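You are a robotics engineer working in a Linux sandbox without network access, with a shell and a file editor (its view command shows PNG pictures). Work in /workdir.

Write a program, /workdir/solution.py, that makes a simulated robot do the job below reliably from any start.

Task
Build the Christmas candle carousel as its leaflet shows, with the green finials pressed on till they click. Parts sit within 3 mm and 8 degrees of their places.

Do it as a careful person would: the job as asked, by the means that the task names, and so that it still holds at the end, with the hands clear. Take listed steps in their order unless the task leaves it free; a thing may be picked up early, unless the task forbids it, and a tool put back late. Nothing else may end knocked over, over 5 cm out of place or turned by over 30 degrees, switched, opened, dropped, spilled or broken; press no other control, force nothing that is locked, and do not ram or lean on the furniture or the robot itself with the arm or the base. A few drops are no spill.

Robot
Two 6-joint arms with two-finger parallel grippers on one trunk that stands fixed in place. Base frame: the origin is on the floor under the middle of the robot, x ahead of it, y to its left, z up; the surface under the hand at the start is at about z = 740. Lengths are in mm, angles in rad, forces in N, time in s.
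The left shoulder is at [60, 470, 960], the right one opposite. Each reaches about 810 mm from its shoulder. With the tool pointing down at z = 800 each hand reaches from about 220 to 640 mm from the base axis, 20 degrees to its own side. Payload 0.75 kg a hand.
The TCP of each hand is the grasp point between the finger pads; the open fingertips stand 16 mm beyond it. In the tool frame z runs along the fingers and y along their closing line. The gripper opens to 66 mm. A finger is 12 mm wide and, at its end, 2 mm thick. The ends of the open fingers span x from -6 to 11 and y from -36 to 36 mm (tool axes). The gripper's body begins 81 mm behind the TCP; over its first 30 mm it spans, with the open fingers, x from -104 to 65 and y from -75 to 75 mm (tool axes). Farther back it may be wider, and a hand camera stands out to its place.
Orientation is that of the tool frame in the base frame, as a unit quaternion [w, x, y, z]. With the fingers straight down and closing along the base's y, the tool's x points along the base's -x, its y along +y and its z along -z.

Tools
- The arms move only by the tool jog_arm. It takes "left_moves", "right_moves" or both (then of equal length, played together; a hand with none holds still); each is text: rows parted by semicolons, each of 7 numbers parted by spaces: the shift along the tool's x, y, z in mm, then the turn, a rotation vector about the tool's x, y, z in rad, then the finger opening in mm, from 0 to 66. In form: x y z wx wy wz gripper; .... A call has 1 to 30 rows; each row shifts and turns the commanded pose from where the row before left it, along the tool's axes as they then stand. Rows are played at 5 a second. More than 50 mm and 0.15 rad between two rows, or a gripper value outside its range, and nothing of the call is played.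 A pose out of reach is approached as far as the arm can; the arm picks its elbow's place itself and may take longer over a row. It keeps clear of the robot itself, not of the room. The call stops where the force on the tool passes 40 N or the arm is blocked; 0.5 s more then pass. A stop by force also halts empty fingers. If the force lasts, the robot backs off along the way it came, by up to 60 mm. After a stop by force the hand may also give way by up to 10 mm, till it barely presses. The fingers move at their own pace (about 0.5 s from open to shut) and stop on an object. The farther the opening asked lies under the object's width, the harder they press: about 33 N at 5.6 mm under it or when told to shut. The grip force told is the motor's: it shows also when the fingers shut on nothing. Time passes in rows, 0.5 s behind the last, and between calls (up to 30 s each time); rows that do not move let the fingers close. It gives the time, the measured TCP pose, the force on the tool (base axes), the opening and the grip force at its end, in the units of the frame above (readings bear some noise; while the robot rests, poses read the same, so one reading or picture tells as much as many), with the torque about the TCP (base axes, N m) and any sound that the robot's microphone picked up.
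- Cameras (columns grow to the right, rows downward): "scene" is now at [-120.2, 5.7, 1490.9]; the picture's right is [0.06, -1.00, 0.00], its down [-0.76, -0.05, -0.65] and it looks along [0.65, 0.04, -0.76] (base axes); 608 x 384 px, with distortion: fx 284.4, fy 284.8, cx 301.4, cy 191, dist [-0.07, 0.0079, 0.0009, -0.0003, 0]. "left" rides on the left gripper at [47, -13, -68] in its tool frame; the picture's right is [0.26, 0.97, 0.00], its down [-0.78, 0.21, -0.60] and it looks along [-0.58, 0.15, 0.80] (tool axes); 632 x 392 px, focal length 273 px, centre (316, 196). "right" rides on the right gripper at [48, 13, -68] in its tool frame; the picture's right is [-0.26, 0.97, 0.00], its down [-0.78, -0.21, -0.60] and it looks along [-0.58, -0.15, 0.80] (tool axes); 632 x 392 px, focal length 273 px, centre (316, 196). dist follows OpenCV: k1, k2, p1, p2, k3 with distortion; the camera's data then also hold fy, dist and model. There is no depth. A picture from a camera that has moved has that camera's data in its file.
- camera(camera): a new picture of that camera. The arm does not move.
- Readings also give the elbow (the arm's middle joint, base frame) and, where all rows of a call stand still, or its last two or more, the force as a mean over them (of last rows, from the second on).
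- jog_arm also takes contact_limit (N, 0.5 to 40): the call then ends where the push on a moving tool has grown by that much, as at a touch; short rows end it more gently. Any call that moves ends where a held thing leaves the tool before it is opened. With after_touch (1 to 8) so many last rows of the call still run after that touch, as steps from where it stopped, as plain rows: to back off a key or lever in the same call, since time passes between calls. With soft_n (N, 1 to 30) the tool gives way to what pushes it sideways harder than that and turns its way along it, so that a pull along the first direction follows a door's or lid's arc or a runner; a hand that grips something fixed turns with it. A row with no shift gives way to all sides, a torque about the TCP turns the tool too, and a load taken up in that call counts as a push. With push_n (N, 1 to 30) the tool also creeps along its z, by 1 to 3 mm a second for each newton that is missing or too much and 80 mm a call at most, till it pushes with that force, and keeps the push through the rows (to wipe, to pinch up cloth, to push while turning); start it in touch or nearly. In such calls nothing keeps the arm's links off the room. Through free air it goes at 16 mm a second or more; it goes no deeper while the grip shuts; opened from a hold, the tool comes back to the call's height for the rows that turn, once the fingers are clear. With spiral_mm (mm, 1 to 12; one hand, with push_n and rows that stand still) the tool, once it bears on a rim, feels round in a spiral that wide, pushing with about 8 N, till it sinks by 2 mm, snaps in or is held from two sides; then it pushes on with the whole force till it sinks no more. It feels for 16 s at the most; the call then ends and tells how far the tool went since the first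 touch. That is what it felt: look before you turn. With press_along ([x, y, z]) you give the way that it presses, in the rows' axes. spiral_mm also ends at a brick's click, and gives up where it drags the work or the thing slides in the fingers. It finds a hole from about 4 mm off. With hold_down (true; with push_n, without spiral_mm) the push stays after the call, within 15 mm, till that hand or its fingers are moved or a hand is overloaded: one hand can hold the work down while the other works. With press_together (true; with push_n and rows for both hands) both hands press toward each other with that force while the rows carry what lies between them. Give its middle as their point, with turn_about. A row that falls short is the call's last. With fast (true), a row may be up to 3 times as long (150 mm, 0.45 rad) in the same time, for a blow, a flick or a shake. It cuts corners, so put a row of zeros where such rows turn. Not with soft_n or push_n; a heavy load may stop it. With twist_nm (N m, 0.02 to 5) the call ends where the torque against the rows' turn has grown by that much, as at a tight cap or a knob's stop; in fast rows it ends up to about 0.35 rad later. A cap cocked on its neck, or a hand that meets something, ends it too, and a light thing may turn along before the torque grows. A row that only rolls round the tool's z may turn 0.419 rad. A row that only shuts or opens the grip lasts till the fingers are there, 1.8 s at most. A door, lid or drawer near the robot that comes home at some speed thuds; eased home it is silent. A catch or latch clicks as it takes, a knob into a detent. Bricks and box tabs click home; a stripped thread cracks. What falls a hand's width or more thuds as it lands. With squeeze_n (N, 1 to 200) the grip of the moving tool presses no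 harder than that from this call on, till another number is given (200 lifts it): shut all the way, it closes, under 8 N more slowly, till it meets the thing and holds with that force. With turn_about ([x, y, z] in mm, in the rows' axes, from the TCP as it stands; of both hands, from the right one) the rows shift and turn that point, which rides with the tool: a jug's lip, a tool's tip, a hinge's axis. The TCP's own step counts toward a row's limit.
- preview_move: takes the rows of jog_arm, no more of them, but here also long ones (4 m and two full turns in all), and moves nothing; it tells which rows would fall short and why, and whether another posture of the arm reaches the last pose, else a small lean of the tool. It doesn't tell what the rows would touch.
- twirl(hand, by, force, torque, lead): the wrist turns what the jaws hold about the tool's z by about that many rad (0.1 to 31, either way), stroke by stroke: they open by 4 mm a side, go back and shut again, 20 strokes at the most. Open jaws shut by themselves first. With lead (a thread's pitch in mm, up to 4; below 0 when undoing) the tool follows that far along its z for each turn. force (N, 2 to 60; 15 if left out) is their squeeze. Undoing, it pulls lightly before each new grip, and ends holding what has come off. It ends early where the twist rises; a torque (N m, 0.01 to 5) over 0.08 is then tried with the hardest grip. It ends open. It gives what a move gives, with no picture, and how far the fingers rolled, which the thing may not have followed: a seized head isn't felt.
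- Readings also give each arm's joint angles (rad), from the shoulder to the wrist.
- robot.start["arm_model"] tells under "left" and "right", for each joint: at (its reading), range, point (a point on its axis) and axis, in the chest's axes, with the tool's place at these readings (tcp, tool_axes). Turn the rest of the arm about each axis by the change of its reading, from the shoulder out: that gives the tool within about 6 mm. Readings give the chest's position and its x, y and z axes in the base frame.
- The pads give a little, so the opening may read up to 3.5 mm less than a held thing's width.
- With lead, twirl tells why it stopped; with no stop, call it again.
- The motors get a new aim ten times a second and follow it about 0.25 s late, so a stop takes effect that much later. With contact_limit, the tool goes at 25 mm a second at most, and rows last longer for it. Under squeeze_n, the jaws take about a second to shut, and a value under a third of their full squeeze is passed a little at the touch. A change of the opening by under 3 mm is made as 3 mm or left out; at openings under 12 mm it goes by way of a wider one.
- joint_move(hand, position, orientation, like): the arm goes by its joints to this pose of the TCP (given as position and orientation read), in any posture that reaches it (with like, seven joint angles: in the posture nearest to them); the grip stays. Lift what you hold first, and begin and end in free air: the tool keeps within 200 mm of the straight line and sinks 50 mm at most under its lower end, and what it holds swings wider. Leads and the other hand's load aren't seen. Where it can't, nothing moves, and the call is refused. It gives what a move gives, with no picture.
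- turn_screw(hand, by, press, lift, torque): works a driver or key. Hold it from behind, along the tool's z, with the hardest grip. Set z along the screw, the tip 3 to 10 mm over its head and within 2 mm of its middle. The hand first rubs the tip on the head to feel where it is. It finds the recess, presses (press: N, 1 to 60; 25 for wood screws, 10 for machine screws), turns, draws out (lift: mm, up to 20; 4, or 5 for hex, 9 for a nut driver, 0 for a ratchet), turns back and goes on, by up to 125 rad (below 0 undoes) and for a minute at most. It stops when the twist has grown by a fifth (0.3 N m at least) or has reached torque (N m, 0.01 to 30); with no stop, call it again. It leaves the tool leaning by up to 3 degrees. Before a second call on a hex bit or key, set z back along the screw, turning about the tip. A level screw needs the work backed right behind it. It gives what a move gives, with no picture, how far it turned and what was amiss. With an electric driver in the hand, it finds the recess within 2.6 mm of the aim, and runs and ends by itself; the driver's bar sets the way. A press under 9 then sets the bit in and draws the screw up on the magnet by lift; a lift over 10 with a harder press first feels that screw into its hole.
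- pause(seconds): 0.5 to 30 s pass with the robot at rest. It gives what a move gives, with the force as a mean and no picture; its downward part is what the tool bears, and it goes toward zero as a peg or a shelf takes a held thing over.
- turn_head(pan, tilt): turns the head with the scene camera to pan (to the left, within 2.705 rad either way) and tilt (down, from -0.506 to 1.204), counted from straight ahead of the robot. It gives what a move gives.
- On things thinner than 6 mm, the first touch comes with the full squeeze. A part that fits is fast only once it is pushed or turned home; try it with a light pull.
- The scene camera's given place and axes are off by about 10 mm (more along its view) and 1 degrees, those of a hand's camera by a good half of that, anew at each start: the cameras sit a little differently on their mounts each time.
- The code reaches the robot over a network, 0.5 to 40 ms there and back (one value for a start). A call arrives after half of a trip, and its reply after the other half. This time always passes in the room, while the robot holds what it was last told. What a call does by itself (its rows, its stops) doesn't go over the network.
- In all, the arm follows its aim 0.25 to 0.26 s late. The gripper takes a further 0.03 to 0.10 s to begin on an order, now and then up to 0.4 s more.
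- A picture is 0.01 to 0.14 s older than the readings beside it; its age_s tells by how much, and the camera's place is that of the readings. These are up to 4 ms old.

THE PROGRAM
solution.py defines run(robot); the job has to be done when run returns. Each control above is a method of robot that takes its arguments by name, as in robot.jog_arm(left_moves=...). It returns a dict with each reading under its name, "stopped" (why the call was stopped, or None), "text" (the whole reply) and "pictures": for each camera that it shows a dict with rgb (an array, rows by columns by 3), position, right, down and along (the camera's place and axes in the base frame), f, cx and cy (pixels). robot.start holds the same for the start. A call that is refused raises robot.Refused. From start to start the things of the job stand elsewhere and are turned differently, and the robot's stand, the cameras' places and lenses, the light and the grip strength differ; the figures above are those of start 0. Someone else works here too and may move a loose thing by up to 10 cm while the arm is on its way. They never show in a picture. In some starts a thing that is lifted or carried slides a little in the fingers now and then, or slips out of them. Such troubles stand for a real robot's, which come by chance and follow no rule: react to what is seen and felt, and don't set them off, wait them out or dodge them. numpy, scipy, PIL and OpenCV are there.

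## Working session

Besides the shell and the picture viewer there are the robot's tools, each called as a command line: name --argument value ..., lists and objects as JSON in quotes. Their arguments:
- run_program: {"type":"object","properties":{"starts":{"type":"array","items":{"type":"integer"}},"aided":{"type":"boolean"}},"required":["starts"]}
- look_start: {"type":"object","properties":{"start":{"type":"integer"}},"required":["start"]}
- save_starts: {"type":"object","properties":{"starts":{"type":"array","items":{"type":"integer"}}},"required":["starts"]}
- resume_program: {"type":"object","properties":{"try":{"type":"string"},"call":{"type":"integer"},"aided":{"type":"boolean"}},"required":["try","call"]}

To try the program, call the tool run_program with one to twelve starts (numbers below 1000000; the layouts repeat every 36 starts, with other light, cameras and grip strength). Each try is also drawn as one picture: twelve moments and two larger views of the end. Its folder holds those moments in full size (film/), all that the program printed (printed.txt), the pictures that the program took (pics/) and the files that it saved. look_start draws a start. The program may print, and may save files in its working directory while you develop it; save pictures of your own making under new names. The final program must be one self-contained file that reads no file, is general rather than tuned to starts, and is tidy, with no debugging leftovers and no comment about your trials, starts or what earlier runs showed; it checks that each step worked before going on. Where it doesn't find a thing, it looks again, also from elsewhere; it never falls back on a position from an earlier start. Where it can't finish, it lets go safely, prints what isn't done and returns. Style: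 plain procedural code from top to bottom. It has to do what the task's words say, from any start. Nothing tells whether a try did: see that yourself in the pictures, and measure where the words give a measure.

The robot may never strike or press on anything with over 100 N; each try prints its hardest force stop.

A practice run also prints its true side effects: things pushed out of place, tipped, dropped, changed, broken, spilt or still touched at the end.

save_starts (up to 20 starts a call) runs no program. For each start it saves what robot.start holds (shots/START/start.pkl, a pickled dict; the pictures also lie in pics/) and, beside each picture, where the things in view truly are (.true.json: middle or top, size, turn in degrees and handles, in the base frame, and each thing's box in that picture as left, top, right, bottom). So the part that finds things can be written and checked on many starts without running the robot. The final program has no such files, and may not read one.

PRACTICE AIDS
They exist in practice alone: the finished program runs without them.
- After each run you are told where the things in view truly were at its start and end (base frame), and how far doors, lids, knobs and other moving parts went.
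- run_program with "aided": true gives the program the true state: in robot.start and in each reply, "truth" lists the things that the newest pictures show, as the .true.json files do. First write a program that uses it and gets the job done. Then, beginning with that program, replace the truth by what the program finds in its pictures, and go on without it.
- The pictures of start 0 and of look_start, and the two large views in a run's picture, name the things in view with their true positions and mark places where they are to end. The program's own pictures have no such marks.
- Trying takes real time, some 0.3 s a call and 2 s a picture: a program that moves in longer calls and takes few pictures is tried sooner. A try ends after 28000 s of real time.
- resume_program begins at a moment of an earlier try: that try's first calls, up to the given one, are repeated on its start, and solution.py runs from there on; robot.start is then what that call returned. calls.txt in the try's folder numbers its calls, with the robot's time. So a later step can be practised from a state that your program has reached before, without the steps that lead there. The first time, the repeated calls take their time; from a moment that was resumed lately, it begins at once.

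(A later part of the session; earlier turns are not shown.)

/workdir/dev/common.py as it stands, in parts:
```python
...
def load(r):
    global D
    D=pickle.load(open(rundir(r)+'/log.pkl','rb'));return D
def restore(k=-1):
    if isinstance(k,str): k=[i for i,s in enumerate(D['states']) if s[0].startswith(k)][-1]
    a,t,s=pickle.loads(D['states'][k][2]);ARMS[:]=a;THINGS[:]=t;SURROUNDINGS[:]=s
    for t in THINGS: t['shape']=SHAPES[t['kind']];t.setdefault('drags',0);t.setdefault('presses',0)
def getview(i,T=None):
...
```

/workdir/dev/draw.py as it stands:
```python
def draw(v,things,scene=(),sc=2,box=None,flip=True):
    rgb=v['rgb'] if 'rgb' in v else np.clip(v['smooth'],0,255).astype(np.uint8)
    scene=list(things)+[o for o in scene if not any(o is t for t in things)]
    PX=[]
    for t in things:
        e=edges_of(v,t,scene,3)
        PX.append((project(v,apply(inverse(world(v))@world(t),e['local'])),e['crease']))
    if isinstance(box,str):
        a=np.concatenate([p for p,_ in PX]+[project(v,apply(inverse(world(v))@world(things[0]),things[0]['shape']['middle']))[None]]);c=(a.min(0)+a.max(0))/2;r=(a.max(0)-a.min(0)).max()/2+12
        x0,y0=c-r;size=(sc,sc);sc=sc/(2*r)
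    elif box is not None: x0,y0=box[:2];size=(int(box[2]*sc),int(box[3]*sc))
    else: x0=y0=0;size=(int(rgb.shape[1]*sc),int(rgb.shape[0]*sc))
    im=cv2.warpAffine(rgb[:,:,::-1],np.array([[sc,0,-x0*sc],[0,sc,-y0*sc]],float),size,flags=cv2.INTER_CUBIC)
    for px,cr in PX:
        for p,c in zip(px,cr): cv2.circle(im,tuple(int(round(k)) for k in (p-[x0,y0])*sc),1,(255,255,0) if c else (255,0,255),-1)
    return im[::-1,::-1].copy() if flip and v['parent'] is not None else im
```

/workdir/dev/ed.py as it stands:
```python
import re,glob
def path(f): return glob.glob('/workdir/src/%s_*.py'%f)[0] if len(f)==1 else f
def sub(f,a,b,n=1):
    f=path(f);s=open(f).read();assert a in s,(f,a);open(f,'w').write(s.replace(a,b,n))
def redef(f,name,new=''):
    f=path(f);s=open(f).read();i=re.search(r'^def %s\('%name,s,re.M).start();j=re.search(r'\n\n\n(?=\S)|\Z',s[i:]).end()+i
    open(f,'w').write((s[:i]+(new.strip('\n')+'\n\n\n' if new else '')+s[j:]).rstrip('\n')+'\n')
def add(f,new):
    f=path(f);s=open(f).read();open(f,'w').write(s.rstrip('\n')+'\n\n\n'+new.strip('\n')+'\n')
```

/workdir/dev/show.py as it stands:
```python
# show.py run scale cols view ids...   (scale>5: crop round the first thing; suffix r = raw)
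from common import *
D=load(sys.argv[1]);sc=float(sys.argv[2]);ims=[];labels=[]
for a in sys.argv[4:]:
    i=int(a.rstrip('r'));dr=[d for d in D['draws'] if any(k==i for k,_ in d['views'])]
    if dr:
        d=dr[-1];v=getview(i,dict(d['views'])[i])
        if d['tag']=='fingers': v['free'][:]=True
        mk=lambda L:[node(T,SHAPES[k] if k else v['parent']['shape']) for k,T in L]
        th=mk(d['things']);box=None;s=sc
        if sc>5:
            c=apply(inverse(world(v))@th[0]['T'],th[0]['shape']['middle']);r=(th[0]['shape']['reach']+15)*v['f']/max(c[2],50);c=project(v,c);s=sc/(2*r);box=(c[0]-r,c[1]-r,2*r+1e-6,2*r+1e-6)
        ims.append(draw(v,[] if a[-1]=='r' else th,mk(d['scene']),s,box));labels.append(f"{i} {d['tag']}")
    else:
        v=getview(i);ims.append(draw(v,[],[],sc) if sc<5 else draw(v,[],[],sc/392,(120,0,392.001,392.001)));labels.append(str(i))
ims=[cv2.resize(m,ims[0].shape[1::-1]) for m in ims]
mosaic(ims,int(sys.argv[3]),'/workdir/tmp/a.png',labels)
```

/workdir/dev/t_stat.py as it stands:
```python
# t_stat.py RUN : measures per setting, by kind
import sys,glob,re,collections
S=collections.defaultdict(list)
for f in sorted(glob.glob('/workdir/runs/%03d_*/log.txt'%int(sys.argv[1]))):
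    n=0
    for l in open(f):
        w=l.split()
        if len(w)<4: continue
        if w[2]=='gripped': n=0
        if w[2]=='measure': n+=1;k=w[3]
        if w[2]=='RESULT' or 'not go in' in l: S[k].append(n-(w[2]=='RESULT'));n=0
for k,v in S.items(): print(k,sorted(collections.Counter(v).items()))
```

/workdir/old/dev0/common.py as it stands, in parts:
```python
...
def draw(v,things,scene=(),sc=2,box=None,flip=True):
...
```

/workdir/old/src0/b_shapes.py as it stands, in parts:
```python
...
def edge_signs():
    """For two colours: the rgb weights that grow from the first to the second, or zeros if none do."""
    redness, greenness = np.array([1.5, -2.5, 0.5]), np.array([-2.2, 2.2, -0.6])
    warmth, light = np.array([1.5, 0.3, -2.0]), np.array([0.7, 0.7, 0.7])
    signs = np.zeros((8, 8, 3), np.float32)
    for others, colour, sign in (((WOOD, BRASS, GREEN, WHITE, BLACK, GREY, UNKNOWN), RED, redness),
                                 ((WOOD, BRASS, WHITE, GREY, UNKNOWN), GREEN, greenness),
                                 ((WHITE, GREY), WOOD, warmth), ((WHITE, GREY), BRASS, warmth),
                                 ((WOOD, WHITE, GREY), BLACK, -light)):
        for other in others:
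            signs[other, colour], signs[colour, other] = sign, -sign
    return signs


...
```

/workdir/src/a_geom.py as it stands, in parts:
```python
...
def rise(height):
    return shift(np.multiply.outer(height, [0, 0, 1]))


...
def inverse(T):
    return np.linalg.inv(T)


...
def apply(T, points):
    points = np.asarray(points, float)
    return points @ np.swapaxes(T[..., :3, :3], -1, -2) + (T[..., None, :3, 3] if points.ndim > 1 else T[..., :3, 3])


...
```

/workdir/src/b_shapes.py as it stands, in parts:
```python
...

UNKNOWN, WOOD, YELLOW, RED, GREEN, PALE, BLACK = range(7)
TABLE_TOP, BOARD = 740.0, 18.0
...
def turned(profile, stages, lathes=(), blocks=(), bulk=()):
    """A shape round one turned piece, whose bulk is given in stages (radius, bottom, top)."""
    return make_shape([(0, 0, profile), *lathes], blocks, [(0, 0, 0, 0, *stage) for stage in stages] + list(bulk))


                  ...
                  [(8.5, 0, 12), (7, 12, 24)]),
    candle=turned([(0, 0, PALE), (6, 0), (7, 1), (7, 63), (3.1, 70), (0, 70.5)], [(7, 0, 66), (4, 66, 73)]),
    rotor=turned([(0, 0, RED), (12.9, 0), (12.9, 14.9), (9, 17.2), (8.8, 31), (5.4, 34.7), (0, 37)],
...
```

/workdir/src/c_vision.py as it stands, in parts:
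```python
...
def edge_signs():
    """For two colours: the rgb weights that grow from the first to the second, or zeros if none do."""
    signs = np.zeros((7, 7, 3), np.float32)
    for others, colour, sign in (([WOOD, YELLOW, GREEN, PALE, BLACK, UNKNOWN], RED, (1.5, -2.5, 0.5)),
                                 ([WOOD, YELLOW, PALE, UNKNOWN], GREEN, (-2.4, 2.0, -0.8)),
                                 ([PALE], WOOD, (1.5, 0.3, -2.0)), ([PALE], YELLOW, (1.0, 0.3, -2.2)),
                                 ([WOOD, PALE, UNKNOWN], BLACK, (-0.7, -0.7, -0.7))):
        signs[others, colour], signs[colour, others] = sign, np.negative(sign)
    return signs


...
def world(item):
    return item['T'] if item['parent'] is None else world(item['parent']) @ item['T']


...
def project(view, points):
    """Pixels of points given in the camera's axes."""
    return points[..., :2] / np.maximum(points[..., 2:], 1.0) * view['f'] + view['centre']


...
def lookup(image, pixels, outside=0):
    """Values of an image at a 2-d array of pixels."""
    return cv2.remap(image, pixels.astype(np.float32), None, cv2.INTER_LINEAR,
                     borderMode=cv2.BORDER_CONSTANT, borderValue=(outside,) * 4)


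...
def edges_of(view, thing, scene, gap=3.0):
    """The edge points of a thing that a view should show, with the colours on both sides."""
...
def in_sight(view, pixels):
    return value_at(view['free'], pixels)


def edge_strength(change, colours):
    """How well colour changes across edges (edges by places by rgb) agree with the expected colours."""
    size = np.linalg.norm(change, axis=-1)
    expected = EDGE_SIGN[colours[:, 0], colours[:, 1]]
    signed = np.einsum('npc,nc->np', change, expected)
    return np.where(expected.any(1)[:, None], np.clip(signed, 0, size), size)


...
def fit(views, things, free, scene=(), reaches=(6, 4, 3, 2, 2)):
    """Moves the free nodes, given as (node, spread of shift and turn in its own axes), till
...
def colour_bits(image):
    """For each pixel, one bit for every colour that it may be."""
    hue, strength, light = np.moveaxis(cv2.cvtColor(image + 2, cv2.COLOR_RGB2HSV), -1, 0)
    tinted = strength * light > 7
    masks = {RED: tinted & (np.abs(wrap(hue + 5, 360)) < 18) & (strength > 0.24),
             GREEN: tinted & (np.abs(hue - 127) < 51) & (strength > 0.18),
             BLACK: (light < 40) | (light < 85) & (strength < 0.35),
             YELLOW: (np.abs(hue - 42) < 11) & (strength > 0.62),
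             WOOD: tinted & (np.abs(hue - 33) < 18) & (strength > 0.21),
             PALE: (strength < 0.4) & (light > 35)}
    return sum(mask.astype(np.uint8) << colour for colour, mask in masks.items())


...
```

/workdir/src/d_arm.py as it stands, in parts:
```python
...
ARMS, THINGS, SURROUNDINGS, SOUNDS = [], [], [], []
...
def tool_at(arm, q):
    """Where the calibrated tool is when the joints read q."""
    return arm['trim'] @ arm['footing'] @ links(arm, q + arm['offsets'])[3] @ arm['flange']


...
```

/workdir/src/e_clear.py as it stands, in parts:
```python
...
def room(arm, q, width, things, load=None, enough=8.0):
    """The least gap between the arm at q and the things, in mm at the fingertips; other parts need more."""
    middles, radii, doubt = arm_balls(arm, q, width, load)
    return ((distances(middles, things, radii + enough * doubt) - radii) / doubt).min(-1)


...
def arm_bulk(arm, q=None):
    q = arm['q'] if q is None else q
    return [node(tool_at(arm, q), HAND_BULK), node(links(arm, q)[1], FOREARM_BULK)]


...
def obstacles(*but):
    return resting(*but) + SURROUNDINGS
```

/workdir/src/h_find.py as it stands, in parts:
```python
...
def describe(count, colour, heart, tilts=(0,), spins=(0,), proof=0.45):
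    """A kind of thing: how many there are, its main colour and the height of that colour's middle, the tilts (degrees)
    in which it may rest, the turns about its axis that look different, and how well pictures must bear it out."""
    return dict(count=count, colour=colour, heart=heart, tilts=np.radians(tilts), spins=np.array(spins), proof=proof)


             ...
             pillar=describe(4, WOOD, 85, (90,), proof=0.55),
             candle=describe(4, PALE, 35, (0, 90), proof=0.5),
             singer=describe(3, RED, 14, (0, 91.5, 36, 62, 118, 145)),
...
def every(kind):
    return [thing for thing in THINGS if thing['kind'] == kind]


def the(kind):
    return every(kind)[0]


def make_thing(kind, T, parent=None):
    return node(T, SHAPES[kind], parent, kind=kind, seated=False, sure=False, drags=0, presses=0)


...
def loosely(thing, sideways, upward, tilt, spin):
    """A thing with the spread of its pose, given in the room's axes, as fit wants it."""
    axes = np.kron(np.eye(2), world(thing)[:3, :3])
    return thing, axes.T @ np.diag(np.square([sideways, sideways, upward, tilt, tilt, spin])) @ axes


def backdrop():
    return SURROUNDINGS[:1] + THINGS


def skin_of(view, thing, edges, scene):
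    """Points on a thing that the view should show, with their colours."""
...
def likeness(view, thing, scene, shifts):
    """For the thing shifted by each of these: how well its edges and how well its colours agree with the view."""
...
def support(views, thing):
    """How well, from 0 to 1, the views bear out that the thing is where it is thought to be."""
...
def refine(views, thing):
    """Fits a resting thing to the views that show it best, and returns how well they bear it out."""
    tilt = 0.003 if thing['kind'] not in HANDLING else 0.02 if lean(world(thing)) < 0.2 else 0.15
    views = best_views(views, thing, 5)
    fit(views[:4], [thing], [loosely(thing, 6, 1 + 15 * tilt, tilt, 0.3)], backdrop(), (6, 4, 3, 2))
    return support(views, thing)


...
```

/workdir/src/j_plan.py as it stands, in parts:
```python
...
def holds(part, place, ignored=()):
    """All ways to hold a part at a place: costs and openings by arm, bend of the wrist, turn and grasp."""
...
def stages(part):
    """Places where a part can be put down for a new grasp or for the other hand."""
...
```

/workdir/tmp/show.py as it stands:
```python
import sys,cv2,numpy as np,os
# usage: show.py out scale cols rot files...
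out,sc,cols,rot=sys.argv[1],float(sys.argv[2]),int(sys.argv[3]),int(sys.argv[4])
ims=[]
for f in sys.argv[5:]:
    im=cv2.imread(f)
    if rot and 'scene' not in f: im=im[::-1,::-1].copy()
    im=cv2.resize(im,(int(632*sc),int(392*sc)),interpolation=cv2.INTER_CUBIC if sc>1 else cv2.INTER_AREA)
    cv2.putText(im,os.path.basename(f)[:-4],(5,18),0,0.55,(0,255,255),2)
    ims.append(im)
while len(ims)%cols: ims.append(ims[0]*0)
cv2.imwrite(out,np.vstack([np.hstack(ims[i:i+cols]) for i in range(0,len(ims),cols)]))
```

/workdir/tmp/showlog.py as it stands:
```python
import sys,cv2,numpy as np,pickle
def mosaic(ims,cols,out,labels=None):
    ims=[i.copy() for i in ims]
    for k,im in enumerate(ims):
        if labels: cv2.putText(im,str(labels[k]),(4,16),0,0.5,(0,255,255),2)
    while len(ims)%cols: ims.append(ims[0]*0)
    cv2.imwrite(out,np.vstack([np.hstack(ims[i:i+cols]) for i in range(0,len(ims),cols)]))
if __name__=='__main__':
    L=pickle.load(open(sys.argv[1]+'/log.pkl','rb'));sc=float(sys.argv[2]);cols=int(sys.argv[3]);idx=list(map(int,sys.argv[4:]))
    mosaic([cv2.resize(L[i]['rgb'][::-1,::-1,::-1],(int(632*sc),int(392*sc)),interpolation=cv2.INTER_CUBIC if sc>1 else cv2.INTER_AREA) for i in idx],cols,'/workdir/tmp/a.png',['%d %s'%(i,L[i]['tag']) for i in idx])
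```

```bash
cd /workdir && cat dev/g_candle.py dev/t_col3.py dev/t_find.py; for r in 102 103; do ./lg 25_$r | grep -n "candle\|TROUBLE" | grep -v "measure\|hold\|approach" | head -40; done
```

```text
from common import *
import common
# residuals of candle and cups, as parameter corrections with poses marginalised
def cshape(p):
    R,ch,sh,rt,top=p[:5]
    return turned([(0,0,PALE),(R-ch,0),(R,ch),(R,sh),(rt,top-.05),(0,top)],[(7,0,66)])
def bshape(p):
    o,i,t,rr=p[5:9]
    return turned([(0, 0, GREEN), (103.6, 0), (104.6, 2), (104.6, 9.5), (101.7, 10.5, WOOD), (101.7, 17.3), (100.7, 18.3),(0, 18.3)], [(104.6, 0, 10.5)],
                collars([(0, 0)], 13.75, 4.2, 31.1, YELLOW) + collars(SOCKETS, 11.4, 5.25, 31.1, WOOD)+ collars(ring(rr,4), o, i, t, YELLOW))
cases=[]
for s in (100,101,102,104,106,109):
    D=load('25_%d'%s);n=0
    for d in D['draws']:
        if d['tag']=='measure' and d['things'][0][0]=='candle' and len(d['views'])==2:
            base=[T for k,T in d['things'] if k=='base'][0]
            if d['things'][0][1][2,3]-base[2,3]>44:
                cases.append(([getview(i,T) for i,T in d['views']],d))
print(len(cases))
def score(p):
    cs,bs=cshape(p),bshape(p);tot=[]
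    for views,d in cases:
        th=[node(T,dict(candle=cs,base=bs).get(k,SHAPES[k]),kind=k) for k,T in d['things']]
        sc=th+[views[0]['parent']]+[node(T,dict(candle=cs).get(k,SHAPES[k])) for k,T in d['scene']]
        fit(views,th[:1],[(th[0],[2,2,2,.03,.03,.01])],sc,(3,2))
        row=[]
        for t in (th[0],[t for t in th if t['kind']=='base'][0]):
            S=[]
            for v in views:
                e=edges_of(v,t,sc,1.5);px=project(v,apply(inverse(world(v))@t['T'],e['local']));L=e['local']
                if not len(L): continue
                nn=e['normals'][:,None];ch=(lookup(v['smooth'],px[:,None]+.6*nn)-lookup(v['smooth'],px[:,None]-.6*nn))/(lookup(v['smooth'],px[:,None]).mean(-1,keepdims=True)+25)
                st=np.sqrt(edge_strength(ch,e['colours'])[:,0])
                if t is th[0]: g=np.where(L[:,2]<p[1]+.01,0,np.where(L[:,2]>p[2]-.01,2,1))
                else:
                    r=length(L[:,None,:2]-ring(p[8],4)).min(1);g=np.where(r>12,9,np.where(r<p[6]+.05,3,np.where(L[:,2]>p[7]-.1,4,5)))
                S.append(np.c_[g,st])
            row+=S
        tot+=row
    tot=np.concatenate(tot);return np.array([tot[tot[:,0]==g,1].mean() for g in range(6)])
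p=np.array(eval(sys.argv[1]),float);np.set_printoptions(precision=3)
print('bottom side top | inner outer-top outer',score(p))
for j,ds in eval(sys.argv[2]).items():
    for dlt in ds:
        q=p.copy();q[j]+=dlt;print(j,round(q[j],2),score(q))
from common import *
# colour statistics of the skins of things, by kind and colour, in approach/measure views
import collections
S=collections.defaultdict(list)
for s in range(100,112):
    D=load('25_%d'%s);restore('found')
    sets=[(i,T,d) for d in D['draws'] if d['tag'] in('approach','examine') for i,T in d['views']]
    for i,T,d in sets[::2]:
        v=getview(i,T);th=[node(T,SHAPES[k],kind=k) for k,T in d['things']+d['scene']];sc=th+[dict(SURROUNDINGS[0],kind='table')]
        px=grid(range(6,626,4),range(6,386,4));px=px[in_sight(v,px)]
        dep,col,own=cast_all(v,sc,sight(v,px));ok=dep<330
        for dd in ((3,0),(-3,0),(0,3),(0,-3)): ok&=cast_all(v,sc,sight(v,px+dd))[2]==own
        hsv=value_at(cv2.cvtColor(v['smooth']+2,cv2.COLOR_RGB2HSV)[...,0],px),value_at(cv2.cvtColor(v['smooth']+2,cv2.COLOR_RGB2HSV)[...,1],px),value_at(cv2.cvtColor(v['smooth']+2,cv2.COLOR_RGB2HSV)[...,2],px)
        hsv=np.array(hsv).T
        for n,t in enumerate(sc):
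            m=ok&(own==n)
            if t['kind'] in('candle','table','rack','pillar') and m.sum()>10: S[t['kind'],s].append(hsv[m][::max(1,m.sum()//40)])
for k in ('candle','table','rack','pillar'):
    for s in range(100,112,1 if k in('candle','table') else 3):
        a=np.concatenate(S[k,s]);print(k,s,len(a),'hue',np.percentile(a[:,0],[10,50,90]).round(),'sat',np.percentile(a[:,1],[5,20,50,80,95]),'val',np.percentile(a[:,2],[5,50,95]).round())
from common import *
def dbg(*a):
    if a and a[0] is not False and a[0] is not np.False_:
        a=a[0] if isinstance(a[0],tuple) else a
        if a[0]=='spot': L.append('%s%.2f'%(a[1][:2],a[4])+('(%d,%d|%d)'%(*a[2][:2],a[3]) if a[1] in('singer','finial') else ''))
        elif a[0]=='track': L.append(a[1]+str(max(a[2])))
        else: L.append(str(a))
def prep(s):
    load(('10_' if s==1 else '11_')+str(s));restore()
    for a in ARMS: a['fixes']=[(q,rise(1.0)@T,w*1.5) for q,T,w in a['fixes']];a['trim']=np.eye(4)
    solve_fixes()
    for name in('left','right'):
        ds=[(i,d) for i,d in enumerate(common.D['views']) if d['arm']==name];g=table_tint(getview(ds[0][0]))
        for i,d in ds: d['jpg']=cv2.imencode('.bmp',np.clip(cv2.imdecode(d['jpg'],1)/g,0,255).astype(np.uint8))[1]
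    return [getview(i,'cal') for i in range(1,len(common.D['views'])) if common.D['views'][i]['call']!=common.D['views'][min(i+1,len(common.D['views'])-1)]['call']-1]
import common;common.dbg=dbg
def no(*a,**k): raise Trouble()
common.view_of=no
if __name__=='__main__':
  for s in map(int,sys.argv[1:]):
    L=[];V=prep(s);t0=time.time();del SURROUNDINGS[-2:]
    left=[V[9]]+V[6:9]+V[10:-8]+V[:6];right=V[-2:]+V[-8:-2]
    track(left,the('rack'),60,(-.04,0,.04));track(right,the('board'),60,(-.04,0,.04))
    stock_rack(left[:6]);align(V[:-8],the('rack'));align(V[-8:],the('board'))
    for t in every('pillar')+every('candle'):
        T=t['T'];sc=refine(left,t);L.append('%.2f%s'%(sc,between(T,t['T'])[:3].round(1)))
    find_cloth(V)
    try: hunt(('cross','rotor','platform'),heart(the('board')),right);hunt(('singer','finial'),heart(the('rack')),left)
    except Trouble as t: L.append(str(t))
    print(s,' '.join(L),'%.0fs'%(time.time()-t0))
    pickle.dump((ARMS,THINGS,SURROUNDINGS),open(f'/workdir/tmp/world{s}.pkl','wb'))
13:[c119 v36] stock candle [26.93 -81.29 8.04] 0.63
14:[c119 v36] stock candle [27.04 -27.12 8.09] 0.64
15:[c119 v36] stock candle [27. 26.99 8.55] 0.56
16:[c119 v36] stock candle [27.01 80.8 8.41] 0.66
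316:[c777 v219] plan candle total [2.21 2.24 2.26 2.28] direct [4.63 inf inf inf] pick [0.1 0.11 0.1 0.1] seat [inf 0.15]
339:[c853 v253] RESULT candle True 0.82 [-0.19 0.06 0.13 0. 0. -0.]
341:[c853 v253] plan candle total [0.26 inf inf inf] direct [0.26 inf inf inf] pick [0.1 0.11 0.1 0.1] seat [inf 0.15]
352:[c886 v263] RESULT candle True 0.78 [-0.69 -0.04 0.24 -0. 0. -0.]
354:[c886 v263] plan candle total [1.79 1.92 1.93] direct [1.79 1.92 1.93] pick [0.11 0.1 0.1] seat [1.22 inf]
366:[c920 v273] RESULT candle True 0.72 [-0.05 0.48 0.09 0. 0. 0.]
368:[c920 v273] plan candle total [0.5 0.52] direct [0.5 0.52] pick [0.1 0.1] seat [0.24 0.11]
372:[c927 v274] TROUBLE the candle is not where it was
379:[c936 v276] inspect candle 0.69
380:[c936 v276] inspect candle 0.74
390:[c943 v278] track candle [(0.38), (0.39)] [478.9 235.67 782.22] by [0. 0. 0.]
391:[c943 v278] examine candle [475.87 236.81 791.57] 2.27 0.32 moved [-3.03 1.14 9.35]
392:[c943 v278] spot candle [423. 102. 768.] 87.00 0.58
393:[c950 v280] track candle [(0.27), (0.21)] [423.05 102.39 767.77] by [0. 0. 0.]
394:[c950 v280] examine candle [446.9 94.22 752.44] 87.52 0.37 moved [23.85 -8.17 -15.33]
395:[c950 v280] spot candle [615. 73. 746.] 92.00 0.64
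396:[c956 v282] track candle [(0.43), (0.36)] [614.54 72.55 745.75] by [0. 0. 0.]
397:[c956 v282] examine candle [623.69 66.53 752.07] 89.30 0.43 moved [9.15 -6.02 6.32]
398:[c956 v282] spot candle [579. 231. 746.] 94.00 0.45
399:[c956 v282] spot candle [565. -22. 746.] 89.00 0.44
400:[c956 v282] spot candle [565. -23. 746.] 89.00 0.44
401:[c956 v282] spot candle [554. 14. 745.] 93.00 0.41
402:[c956 v282] spot candle [675. 234. 747.] 90.00 0.40
403:[c956 v282] spot candle [564. -14. 745.] 94.00 0.38
404:[c956 v282] spot candle [544. 34. 743.] 93.00 0.35
405:[c956 v282] spot candle [565. -14. 747.] 90.00 0.34
406:[c956 v282] spot candle [549. 33. 746.] 91.00 0.32
407:[c956 v282] spot candle [621. 12. 745.] 96.00 0.47
408:[c956 v282] spot candle [620. 12. 746.] 85.00 0.46
409:[c956 v282] spot candle [620. 6. 746.] 91.00 0.46
410:[c956 v282] spot candle [620. 5. 746.] 91.00 0.45
411:[c956 v282] spot candle [619. 113. 746.] 89.00 0.38
412:[c956 v282] spot candle [619. 181. 744.] 91.00 0.38
413:[c956 v282] spot candle [617. 16. 749.] 87.00 0.33
414:[c961 v283] spot candle [625. -116. 744.] 93.00 0.61
415:[c968 v285] track candle [(0.75), (0.79)] [628.37 -106.7 740.7] by [4.92 9.06 -4.33]
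13:[c116 v36] stock candle [26.99 -81.22 7.92] 0.52
14:[c116 v36] stock candle [27.36 -27.39 8.31] 0.56
15:[c116 v36] stock candle [27. 26.98 7.91] 0.41
16:[c116 v36] stock candle [26.71 81.14 8.18] 0.54
332:[c808 v240] track candle [(0.38), (0.37)] [478.46 281.26 781.15] by [0. 0. 0.]
333:[c808 v240] examine candle [478.92 281.63 790.07] 1.35 0.25 moved [0.46 0.37 8.92]
334:[c808 v240] spot candle [195. 637. 752.] 81.00 0.64
336:[c811 v240] TROUBLE the right hand has no view of the place
353:[c822 v242] TROUBLE the right hand has no view of the place
370:[c834 v244] TROUBLE the right hand has no view of the place
387:[c846 v246] TROUBLE the right hand has no view of the place
404:[c858 v248] TROUBLE the right hand has no view of the place
421:[c870 v250] TROUBLE the right hand has no view of the place
438:[c882 v252] TROUBLE the right hand has no view of the place
```

```bash
cd /workdir/dev && export OMP_NUM_THREADS=1 && python3 show.py 25_102 420 3 274 277 278 274r 277r 278r
```

```text
(no output)
```

View /workdir/tmp/a.png

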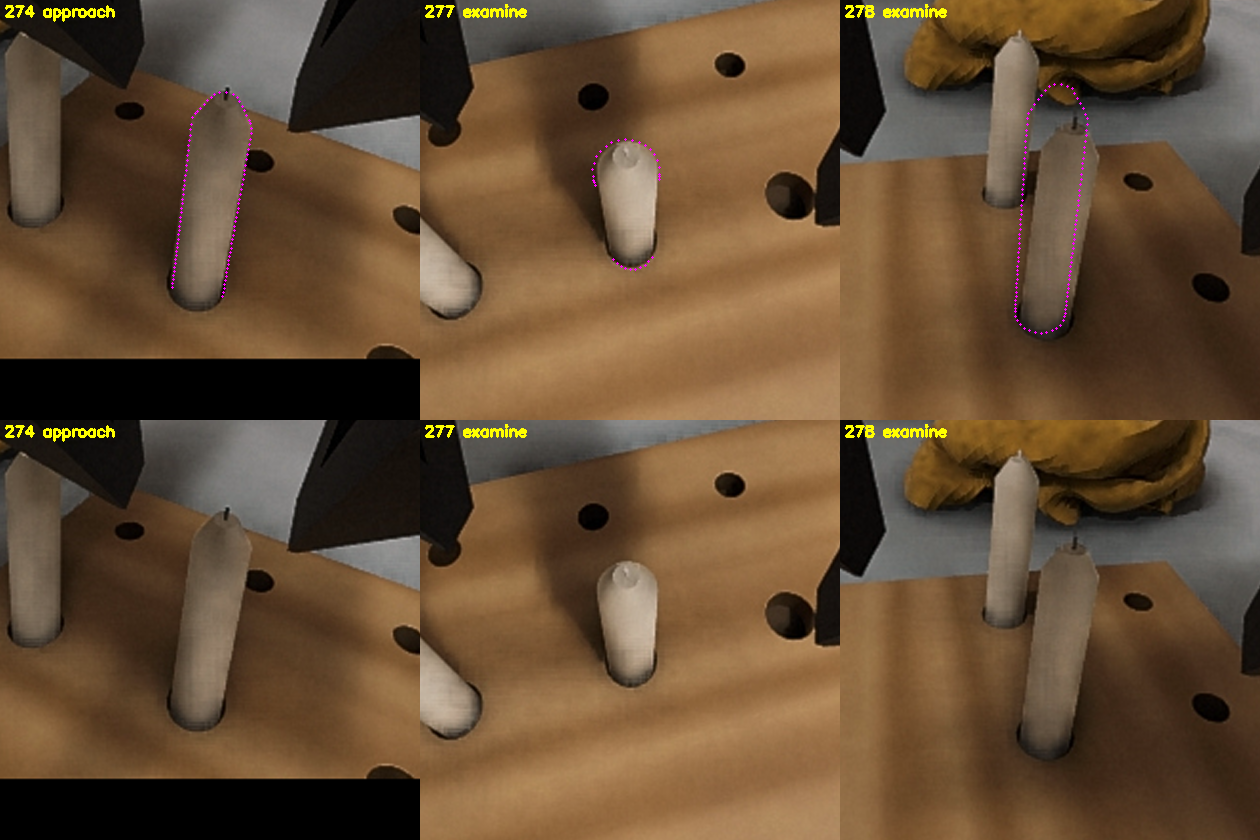

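```bash
cd /workdir/dev && export OMP_NUM_THREADS=1 && cat > t_cand.py <<'E'
from common import *
import common
# support of true candles in approach views and stock views; and false candidates
for s in range(100,112):
    D=load('25_%d'%s);restore('found');out=[]
    left=[getview(i) for i in range(30,37)]
    st=[]
    for c in every('candle'):
        st.append(refine(left,c))
    z=[c['T'][2,3] for c in every('candle')]
    for d in D['draws']:
        if d['tag']=='approach' and d['things'][0][0]=='candle':
            THINGS[:]=[make_thing(k,T) for k,T in d['things']+d['scene']]
            v=[getview(i,T) for i,T in d['views']]
            fit(v,THINGS[:1],[loosely(THINGS[0],1.2,.8,.02,.02)],backdrop(),(3,2))
            out.append(support(v,THINGS[0]))
    print(s,'stock',np.array(st),np.array(z).round(1),'approach',np.array(out))
E
python3 t_cand.py
python3 - <<'E'
from ed import *
sub('b',"UNKNOWN, WOOD, YELLOW, RED, GREEN, PALE, BLACK = range(7)","UNKNOWN, WOOD, YELLOW, RED, GREEN, PALE, BLACK, CREAM = range(8)")
sub('b',"candle=turned([(0, 0, PALE), (6, 0), (7, 1), (7, 63), (3.1, 70), (0, 70.5)], [(7, 0, 66), (4, 66, 73)]),","candle=turned([(0, 0, CREAM), (7.05, 0), (7.05, 63.3), (3.1, 70.8), (0, 71)], [(7, 0, 66), (4, 66, 73)]),")
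sub('c',"""    signs = np.zeros((7, 7, 3), np.float32)
    for others, colour, sign in (([WOOD, YELLOW, GREEN, PALE, BLACK, UNKNOWN], RED, (1.5, -2.5, 0.5)),
                                 ([WOOD, YELLOW, PALE, UNKNOWN], GREEN, (-2.4, 2.0, -0.8)),
                                 ([PALE], WOOD, (1.5, 0.3, -2.0)), ([PALE], YELLOW, (1.0, 0.3, -2.2)),
                                 ([WOOD, PALE, UNKNOWN], BLACK, (-0.7, -0.7, -0.7))):""",
"""    signs = np.zeros((8, 8, 3), np.float32)
    for others, colour, sign in (([WOOD, YELLOW, GREEN, PALE, CREAM, BLACK, UNKNOWN], RED, (1.5, -2.5, 0.5)),
                                 ([WOOD, YELLOW, PALE, CREAM, UNKNOWN], GREEN, (-2.4, 2.0, -0.8)),
                                 ([PALE], WOOD, (1.5, 0.3, -2.0)), ([PALE, CREAM], YELLOW, (1.0, 0.3, -2.2)),
                                 ([WOOD], CREAM, (-2.0, 0, 3.4)),
                                 ([WOOD, PALE, CREAM, UNKNOWN], BLACK, (-0.7, -0.7, -0.7))):""")
sub('c',"""    return np.where(expected.any(1)[:, None], np.clip(signed, 0, size), size)""","""    faint = (colours == CREAM).any(1, keepdims=True)
    return np.where(expected.any(1)[:, None], np.clip(signed, 0, size * (1 + faint)), size)""")
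sub('c',"""             PALE: (strength < 0.4) & (light > 35)}""","""             CREAM: (np.abs(hue - 34) < 20) & (strength > 0.09) & (strength < 0.47) & (light > 35),
             PALE: (strength < 0.4) & (light > 35)}""")
sub('h',"candle=describe(4, PALE,","candle=describe(4, CREAM,")
E
python3 t_cand.py; grep -n "PALE\|BLACK\|colou" mock.py | head
```

```text
100 stock [0.56 0.56 0.61 0.68] [8.7 8.4 8.7 8.8] approach [0.45 0.41 0.68 0.68 0.66 0.61 0.43 0.49 0.7  0.6 ]
101 stock [0.49 0.6  0.58 0.58] [8.2 8.8 8.7 8.7] approach [0.48 0.52 0.7  0.75 0.75 0.77 0.5  0.32 0.73 0.46]
102 stock [0.62 0.64 0.58 0.67] [8.6 8.5 8.7 8.6] approach [0.51 0.52 0.78 0.74 0.66 0.68 0.3  0.37 0.41]
103 stock [0.53 0.56 0.4  0.55] [8.8 8.6 8.2 8.5] approach []
104 stock [0.51 0.57 0.59 0.59] [8.1 8.2 9.1 9.2] approach [0.51 0.5  0.7  0.71 0.16 0.67 0.65 0.61 0.6  0.48 0.49 0.52 0.57]
105 stock [0.56 0.57 0.5  0.62] [8.5 8.6 8.7 8.6] approach []
106 stock [0.62 0.57 0.52 0.68] [8.5 8.7 8.9 8.9] approach [0.29 0.41 0.45 0.69 0.7  0.8  0.76 0.73 0.7  0.26 0.77 0.74 0.71 0.66]
107 stock [0.62 0.57 0.49 0.69] [8.7 9.  9.3 8.5] approach []
108 stock [0.55 0.53 0.48 0.58] [9.  8.2 8.6 8. ] approach []
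109 stock [0.47 0.55 0.32 0.44] [8.6 8.6 8.6 8.9] approach [0.41 0.46 0.76 0.69 0.58 0.72 0.73 0.67 0.63 0.56]
110 stock [0.54 0.52 0.41 0.63] [8.  8.5 8.6 9.1] approach []
111 stock [0.48 0.58 0.5  0.61] [8.6 8.6 8.5 8.8] approach []
100 stock [0.69 0.76 0.84 0.9 ] [8.  8.2 8.1 8.1] approach [0.89 0.89 0.87 0.86 0.88 0.88 0.84 0.9  0.85 0.9 ]
101 stock [0.71 0.78 0.8  0.88] [7.5 8.3 8.  8. ] approach [0.85 0.88 0.88 0.88 0.79 0.78 0.85 0.85 0.85 0.8 ]
102 stock [0.68 0.82 0.9  0.85] [8.1 8.2 8.2 8.1] approach [0.87 0.89 0.89 0.89 0.79 0.84 0.87 0.87 0.9 ]
103 stock [0.71 0.79 0.7  0.83] [7.6 8.  8.2 8.3] approach []
104 stock [0.58 0.76 0.81 0.87] [7.5 7.9 8.4 8.6] approach [0.89 0.89 0.89 0.88 0.5  0.88 0.82 0.77 0.74 0.   0.02 0.   0.  ]
105 stock [0.64 0.79 0.87 0.9 ] [7.9 8.  8.2 8.2] approach []
106 stock [0.69 0.85 0.79 0.88] [7.6 8.1 8.2 8.3] approach [0.88 0.86 0.88 0.87 0.89 0.84 0.85 0.83 0.78 0.86 0.88 0.83 0.83 0.85]
107 stock [0.66 0.82 0.72 0.81] [7.9 8.4 8.6 8.2] approach []
108 stock [0.68 0.73 0.79 0.89] [8.4 7.4 8.2 7.4] approach []
109 stock [0.61 0.74 0.66 0.8 ] [8.2 8.1 8.5 8.4] approach [0.87 0.89 0.89 0.87 0.81 0.82 0.87 0.9  0.85 0.88]
110 stock [0.74 0.76 0.78 0.88] [7.9 7.9 8.2 8.5] approach []
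111 stock [0.58 0.77 0.74 0.89] [7.3 8.2 8.2 8.4] approach []
```

```bash
cd /workdir/dev && export OMP_NUM_THREADS=1 && python3 - <<'E'
from common import *
ims=[];lab=[]
for s in (103,107,100,105):
    D=load('25_%d'%s);restore('found');v=getview(0)
    im=cv2.resize(v['rgb'],None,fx=1.1,fy=1.1);ims.append(np.ascontiguousarray(im));lab.append('%d base %s rack %s'%(s,the('base')['T'][:2,3].round(),the('rack')['T'][:2,3].round()))
    for y in range(400,900,100):
        for x in range(200,800,100):
            p=project(v,apply(inverse(world(v)),[x,y,740]))*1.1;cv2.circle(ims[-1],tuple(int(a) for a in p),2,(255,0,255) if y!=600 else (0,255,0),-1)
mosaic(ims,2,'/workdir/tmp/a.png',lab)
for s in (103,107):
    D=load('25_%d'%s);restore('found')
    for i,(n,k,r) in enumerate(D['moves']):
        if r.get('stopped') and n=='joint_move': print(s,i,k['hand'],np.round(k['position']),r[k['hand']+'_position'],r[k['hand']+'_contact_force'],r[k['hand']+'_elbow'],r[k['hand']+'_joint angles']);break
E
python3 t_stat.py 25
```

```text
103 809 left [196. 655. 850.] [239.4, 640.0, 857.5] [-10.7, -14.8, 3.3] [74.0, 485.9, 1264.9] [-0.846, -0.124, 0.0, 2.466, 0.161, 0.759, 0.595]
107 753 left [372. 673. 830.] [397.6, 665.1, 838.0] [2.4, -13.2, 21.6] [174.9, 540.1, 1235.2] [-0.545, 0.258, 0.0, 2.04, 0.066, 0.684, 0.555]
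platform [(3, 10), (4, 1), (5, 1)]
singer [(2, 4), (3, 33), (4, 1), (5, 2)]
pillar [(3, 31), (4, 2), (5, 11), (6, 2), (7, 1), (9, 1), (10, 1), (14, 2), (17, 1)]
cross [(5, 12)]
finial [(1, 1), (2, 7), (3, 39), (6, 1), (18, 1)]
candle [(3, 13), (4, 1), (5, 2), (6, 1), (7, 3), (11, 3), (12, 1), (13, 1), (14, 1), (15, 2), (18, 6)]
rotor [(3, 3)]
```

View /workdir/tmp/a.png

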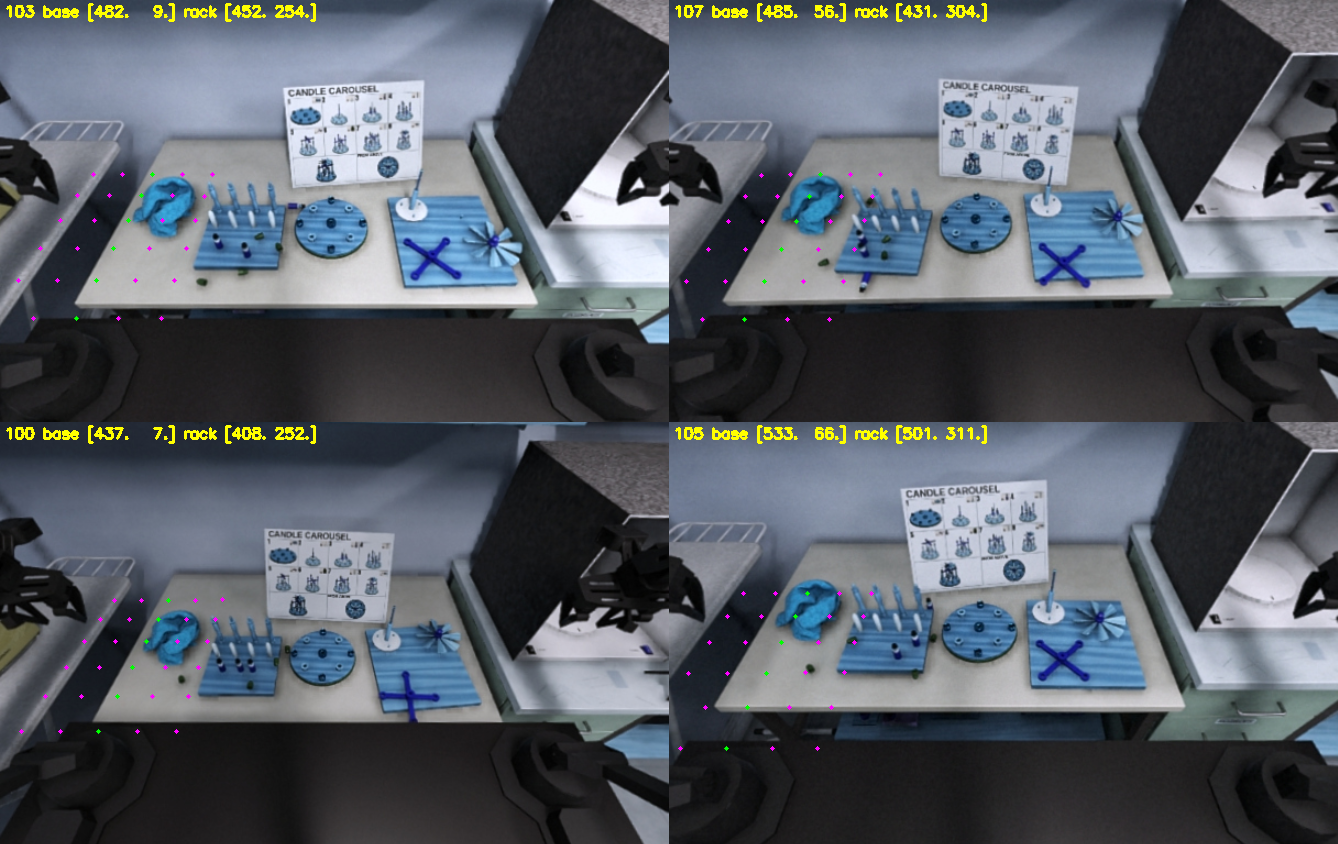

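```bash
cd /workdir/dev && export OMP_NUM_THREADS=1 && for r in 100 101 102 103 104 105 106 107 108 109 110 111; do ../lg 25_$r | grep "approach [fs]\|RESULT [fs]" | awk -v r=$r '($3=="approach" && $5<0.45) || ($3=="RESULT" && $6<0.45) {print r,$0}' | cut -c1-100; done
```

```text
100 [c564 v169] approach finial 0.43 [-0.19 -0.02 0.6 0. 0. 0.]
100 [c569 v170] approach finial 0.06 [-0.79 0.2 1.64 0.01 0.01 -0.]
101 [c606 v174] approach finial 0.43 [-0.24 0.02 0.17 -0.01 -0. -0.]
104 [c534 v162] approach finial 0.42 [-0.75 0.23 1.56 -0. -0.01 0.]
104 [c582 v172] approach finial 0.43 [-0.93 0.21 1.19 -0. 0.01 -0.]
106 [c742 v226] approach finial 0.40 [-0.44 -0.11 0.76 0. 0. -0.]
106 [c790 v236] approach finial 0.41 [0.44 -0.11 0.33 -0.02 -0. 0.]
108 [c615 v186] approach finial 0.05 [-0.02 0.93 0.4 -0. 0. -0.]
108 [c636 v191] approach finial 0.21 [-0.29 -0.21 -1.7 0. -0. 0.]
108 [c708 v207] approach finial 0.27 [-1.03 0.87 1.81 -0.03 0.02 0.]
108 [c803 v229] approach finial 0.16 [0.1 0.92 0.64 0.01 -0. -0.]
109 [c767 v215] approach finial 0.40 [-0.85 -0.37 -0. 0.02 0.02 0.]
110 [c705 v208] RESULT finial False 0.02 [-0.22 -6.55 1.33 0. -0.06 -0.]
```

```bash
cd /workdir/dev && export OMP_NUM_THREADS=1 && python3 - <<'E'
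from common import *
ims=[];lab=[]
for s,ids in ((100,(169,170)),(108,(186,191,207,229)),(106,(226,)),(104,(162,))):
    D=load('25_%d'%s);restore('found')
    for i in ids:
        d=[d for d in D['draws'] if d['views'][0][0]==i][-1];v=getview(i,d['views'][0][1])
        THINGS[:]=[make_thing(k,T) for k,T in d['things']+d['scene']];t=THINGS[0]
        e=edges_of(v,t,THINGS,5.0);sk,c=skin_of(v,t,e,THINGS);px=project(v,apply(inverse(world(v))@t['T'],sk));px=px[in_sight(v,px)]
        col=lookup(v['smooth'],px[None])[0];print(s,i,len(col),np.percentile(col,[10,50,90],axis=0).round().tolist(),likeness(v,t,backdrop(),np.zeros((1,3))).ravel(),support([v],t))
        c=px.mean(0);im=draw(v,[t],THINGS[1:],2.5,(c[0]-60,c[1]-60,120.001,120.001));ims.append((255*(im/255.)**.6).astype(np.uint8));lab.append('%d %d'%(s,i))
mosaic(ims,4,'/workdir/tmp/a.png',lab)
E
```

```text
100 169 164 [[5.0, 10.0, 4.0], [13.0, 19.0, 11.0], [31.0, 36.0, 25.0]] [0.79 0.57] 0.4532392629177673
100 170 164 [[4.0, 6.0, 3.0], [8.0, 11.0, 6.0], [34.0, 37.0, 27.0]] [0.82 0.02] 0.021138812713079696
108 186 168 [[17.0, 25.0, 12.0], [48.0, 48.0, 29.0], [124.0, 90.0, 56.0]] [0.16 0.37] 0.04505694568518359
108 191 159 [[18.0, 22.0, 11.0], [32.0, 49.0, 31.0], [118.0, 107.0, 78.0]] [0.47 0.66] 0.224816606066284
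108 207 159 [[4.0, 6.0, 3.0], [8.0, 12.0, 6.0], [33.0, 38.0, 27.0]] [0.85 0.33] 0.29571434436623634
108 229 155 [[3.0, 5.0, 2.0], [8.0, 11.0, 5.0], [25.0, 32.0, 21.0]] [0.79 0.21] 0.16079335773430253
106 226 160 [[5.0, 10.0, 5.0], [12.0, 20.0, 13.0], [34.0, 47.0, 31.0]] [0.74 0.51] 0.40575822491906666
104 162 163 [[10.0, 9.0, 3.0], [21.0, 28.0, 16.0], [73.0, 83.0, 70.0]] [0.78 0.54] 0.41270063472698304
```

View /workdir/tmp/a.png

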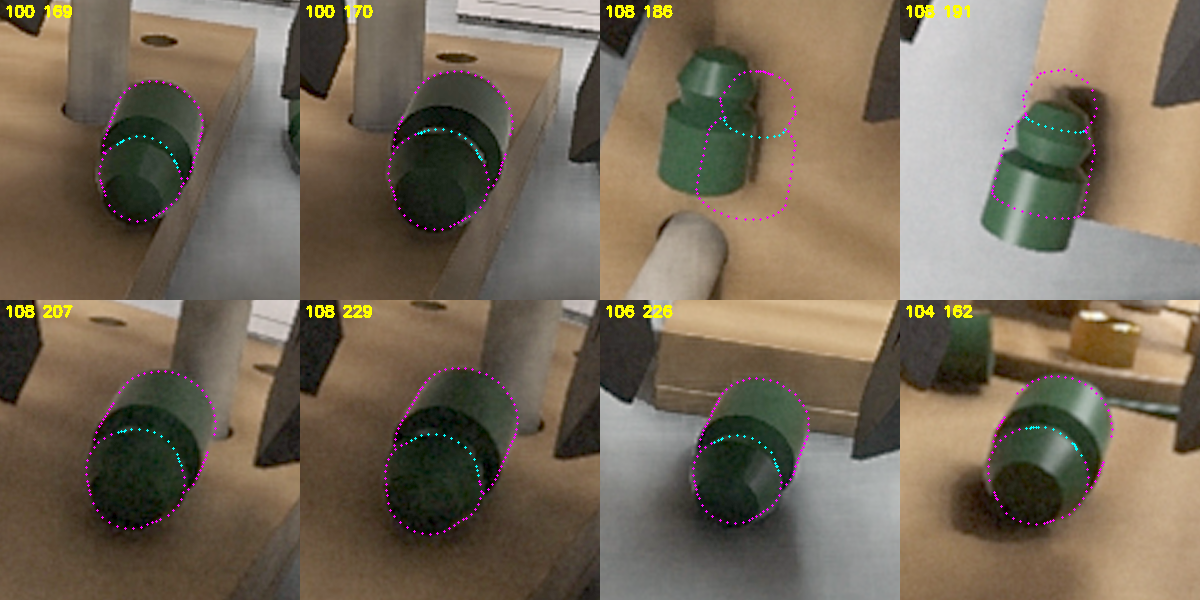

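```bash
cd /workdir/dev && export OMP_NUM_THREADS=1 && ../lg 25_106 | grep -n "TROUBLE\|get clear\|route room\|STOPPED\|REFUSED\|JOG" | tail -22 | cut -c1-150; python3 - <<'E'
from common import *
import common
D=load('25_106');restore('end');a=ARMS[1];print(a['q'],tool_at(a,a['q'])[:3,2:].T,a['width'],ARMS[0]['q'])
for t in obstacles()+arm_bulk(ARMS[0]):
    r=room(a,a['q'],a['width'],[t],None,14)
    if r<12: print(t.get('kind'),world(t)[:3,3],r)
for s in (105,111):
    D=load('25_%d'%s);restore('end')
    a=[a for a in ARMS if a['held'] is not None][0];p=a['held'];print(s,a['name'],p['T'][:3,2:].T)
    for lift in (0,4,8,14):
        print(lift,np.array([holds(p,dict(pl,T=rise(lift)@pl['T']))['least'][int(a is ARMS[1]),0,0] for pl in stages(p)]).min())
E
```

```text
377:[c954 v297] TROUBLE the candle does not go in
380:[c958 v297] REFUSED right it found no way there; nothing moved [1.18 0.71 1.17 -0.95 1.27 1.83]
409:[c1007 v313] REFUSED right it found no way there; nothing moved [0.47 0.41 1.5 0.8 0.75 -1.27]
433:[c1077 v343] REFUSED left it found no way there; nothing moved [-0.32 0.75 1.15 -1.19 1.07 1.72]
445:[c1102 v352] TROUBLE the candle is not where it was
510:[c1254 v420] TROUBLE the candle does not go in
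513:[c1257 v420] REFUSED left it found no way there; nothing moved [-0.5 0.57 1.37 -0.89 1.1 1.84]
555:[c1319 v448] route room right 0.30 [9.8 8.97]
556:[c1319 v448] route room right 0.30 [9.8 8.97]
557:[c1319 v448] route room right 0.30 [9.8 8.97]
558:[c1319 v448] route room right 0.30 [9.8 8.97]
559:[c1319 v448] TROUBLE the left hand has no view of the place
579:[c1329 v450] route room right 0.30 [9.8 8.97]
580:[c1329 v450] route room right 0.30 [9.8 8.97]
581:[c1329 v450] route room right 0.30 [9.8 8.97]
582:[c1329 v450] route room right 0.30 [9.8 8.97]
583:[c1329 v450] TROUBLE the left hand has no view of the place
603:[c1338 v452] route room right 0.30 [9.8 8.97]
604:[c1338 v452] route room right 0.30 [9.8 8.97]
605:[c1338 v452] route room right 0.30 [9.8 8.97]
606:[c1338 v452] route room right 0.30 [9.8 8.97]
607:[c1338 v452] TROUBLE the left hand has no view of the place
[-0.   -0.75  2.    0.    1.6  -0.  ] [[   0.3     0.01   -0.95]
 [ 243.19 -468.66 1123.15]] 65.9 [ 0.01 -0.75  2.   -0.    1.6   0.01]
105 left [[ 0.55 -0.12 -0.82]
 [ 3.33 -0.69  9.26]]
0 inf
4 inf
8 inf
14 0.6402858007096546
111 left [[ 0.71 -0.   -0.71]
 [-1.49  1.36 16.37]]
0 inf
4 2.2004493013877395
8 1.388625468776243
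14 0.9165801620246681
```

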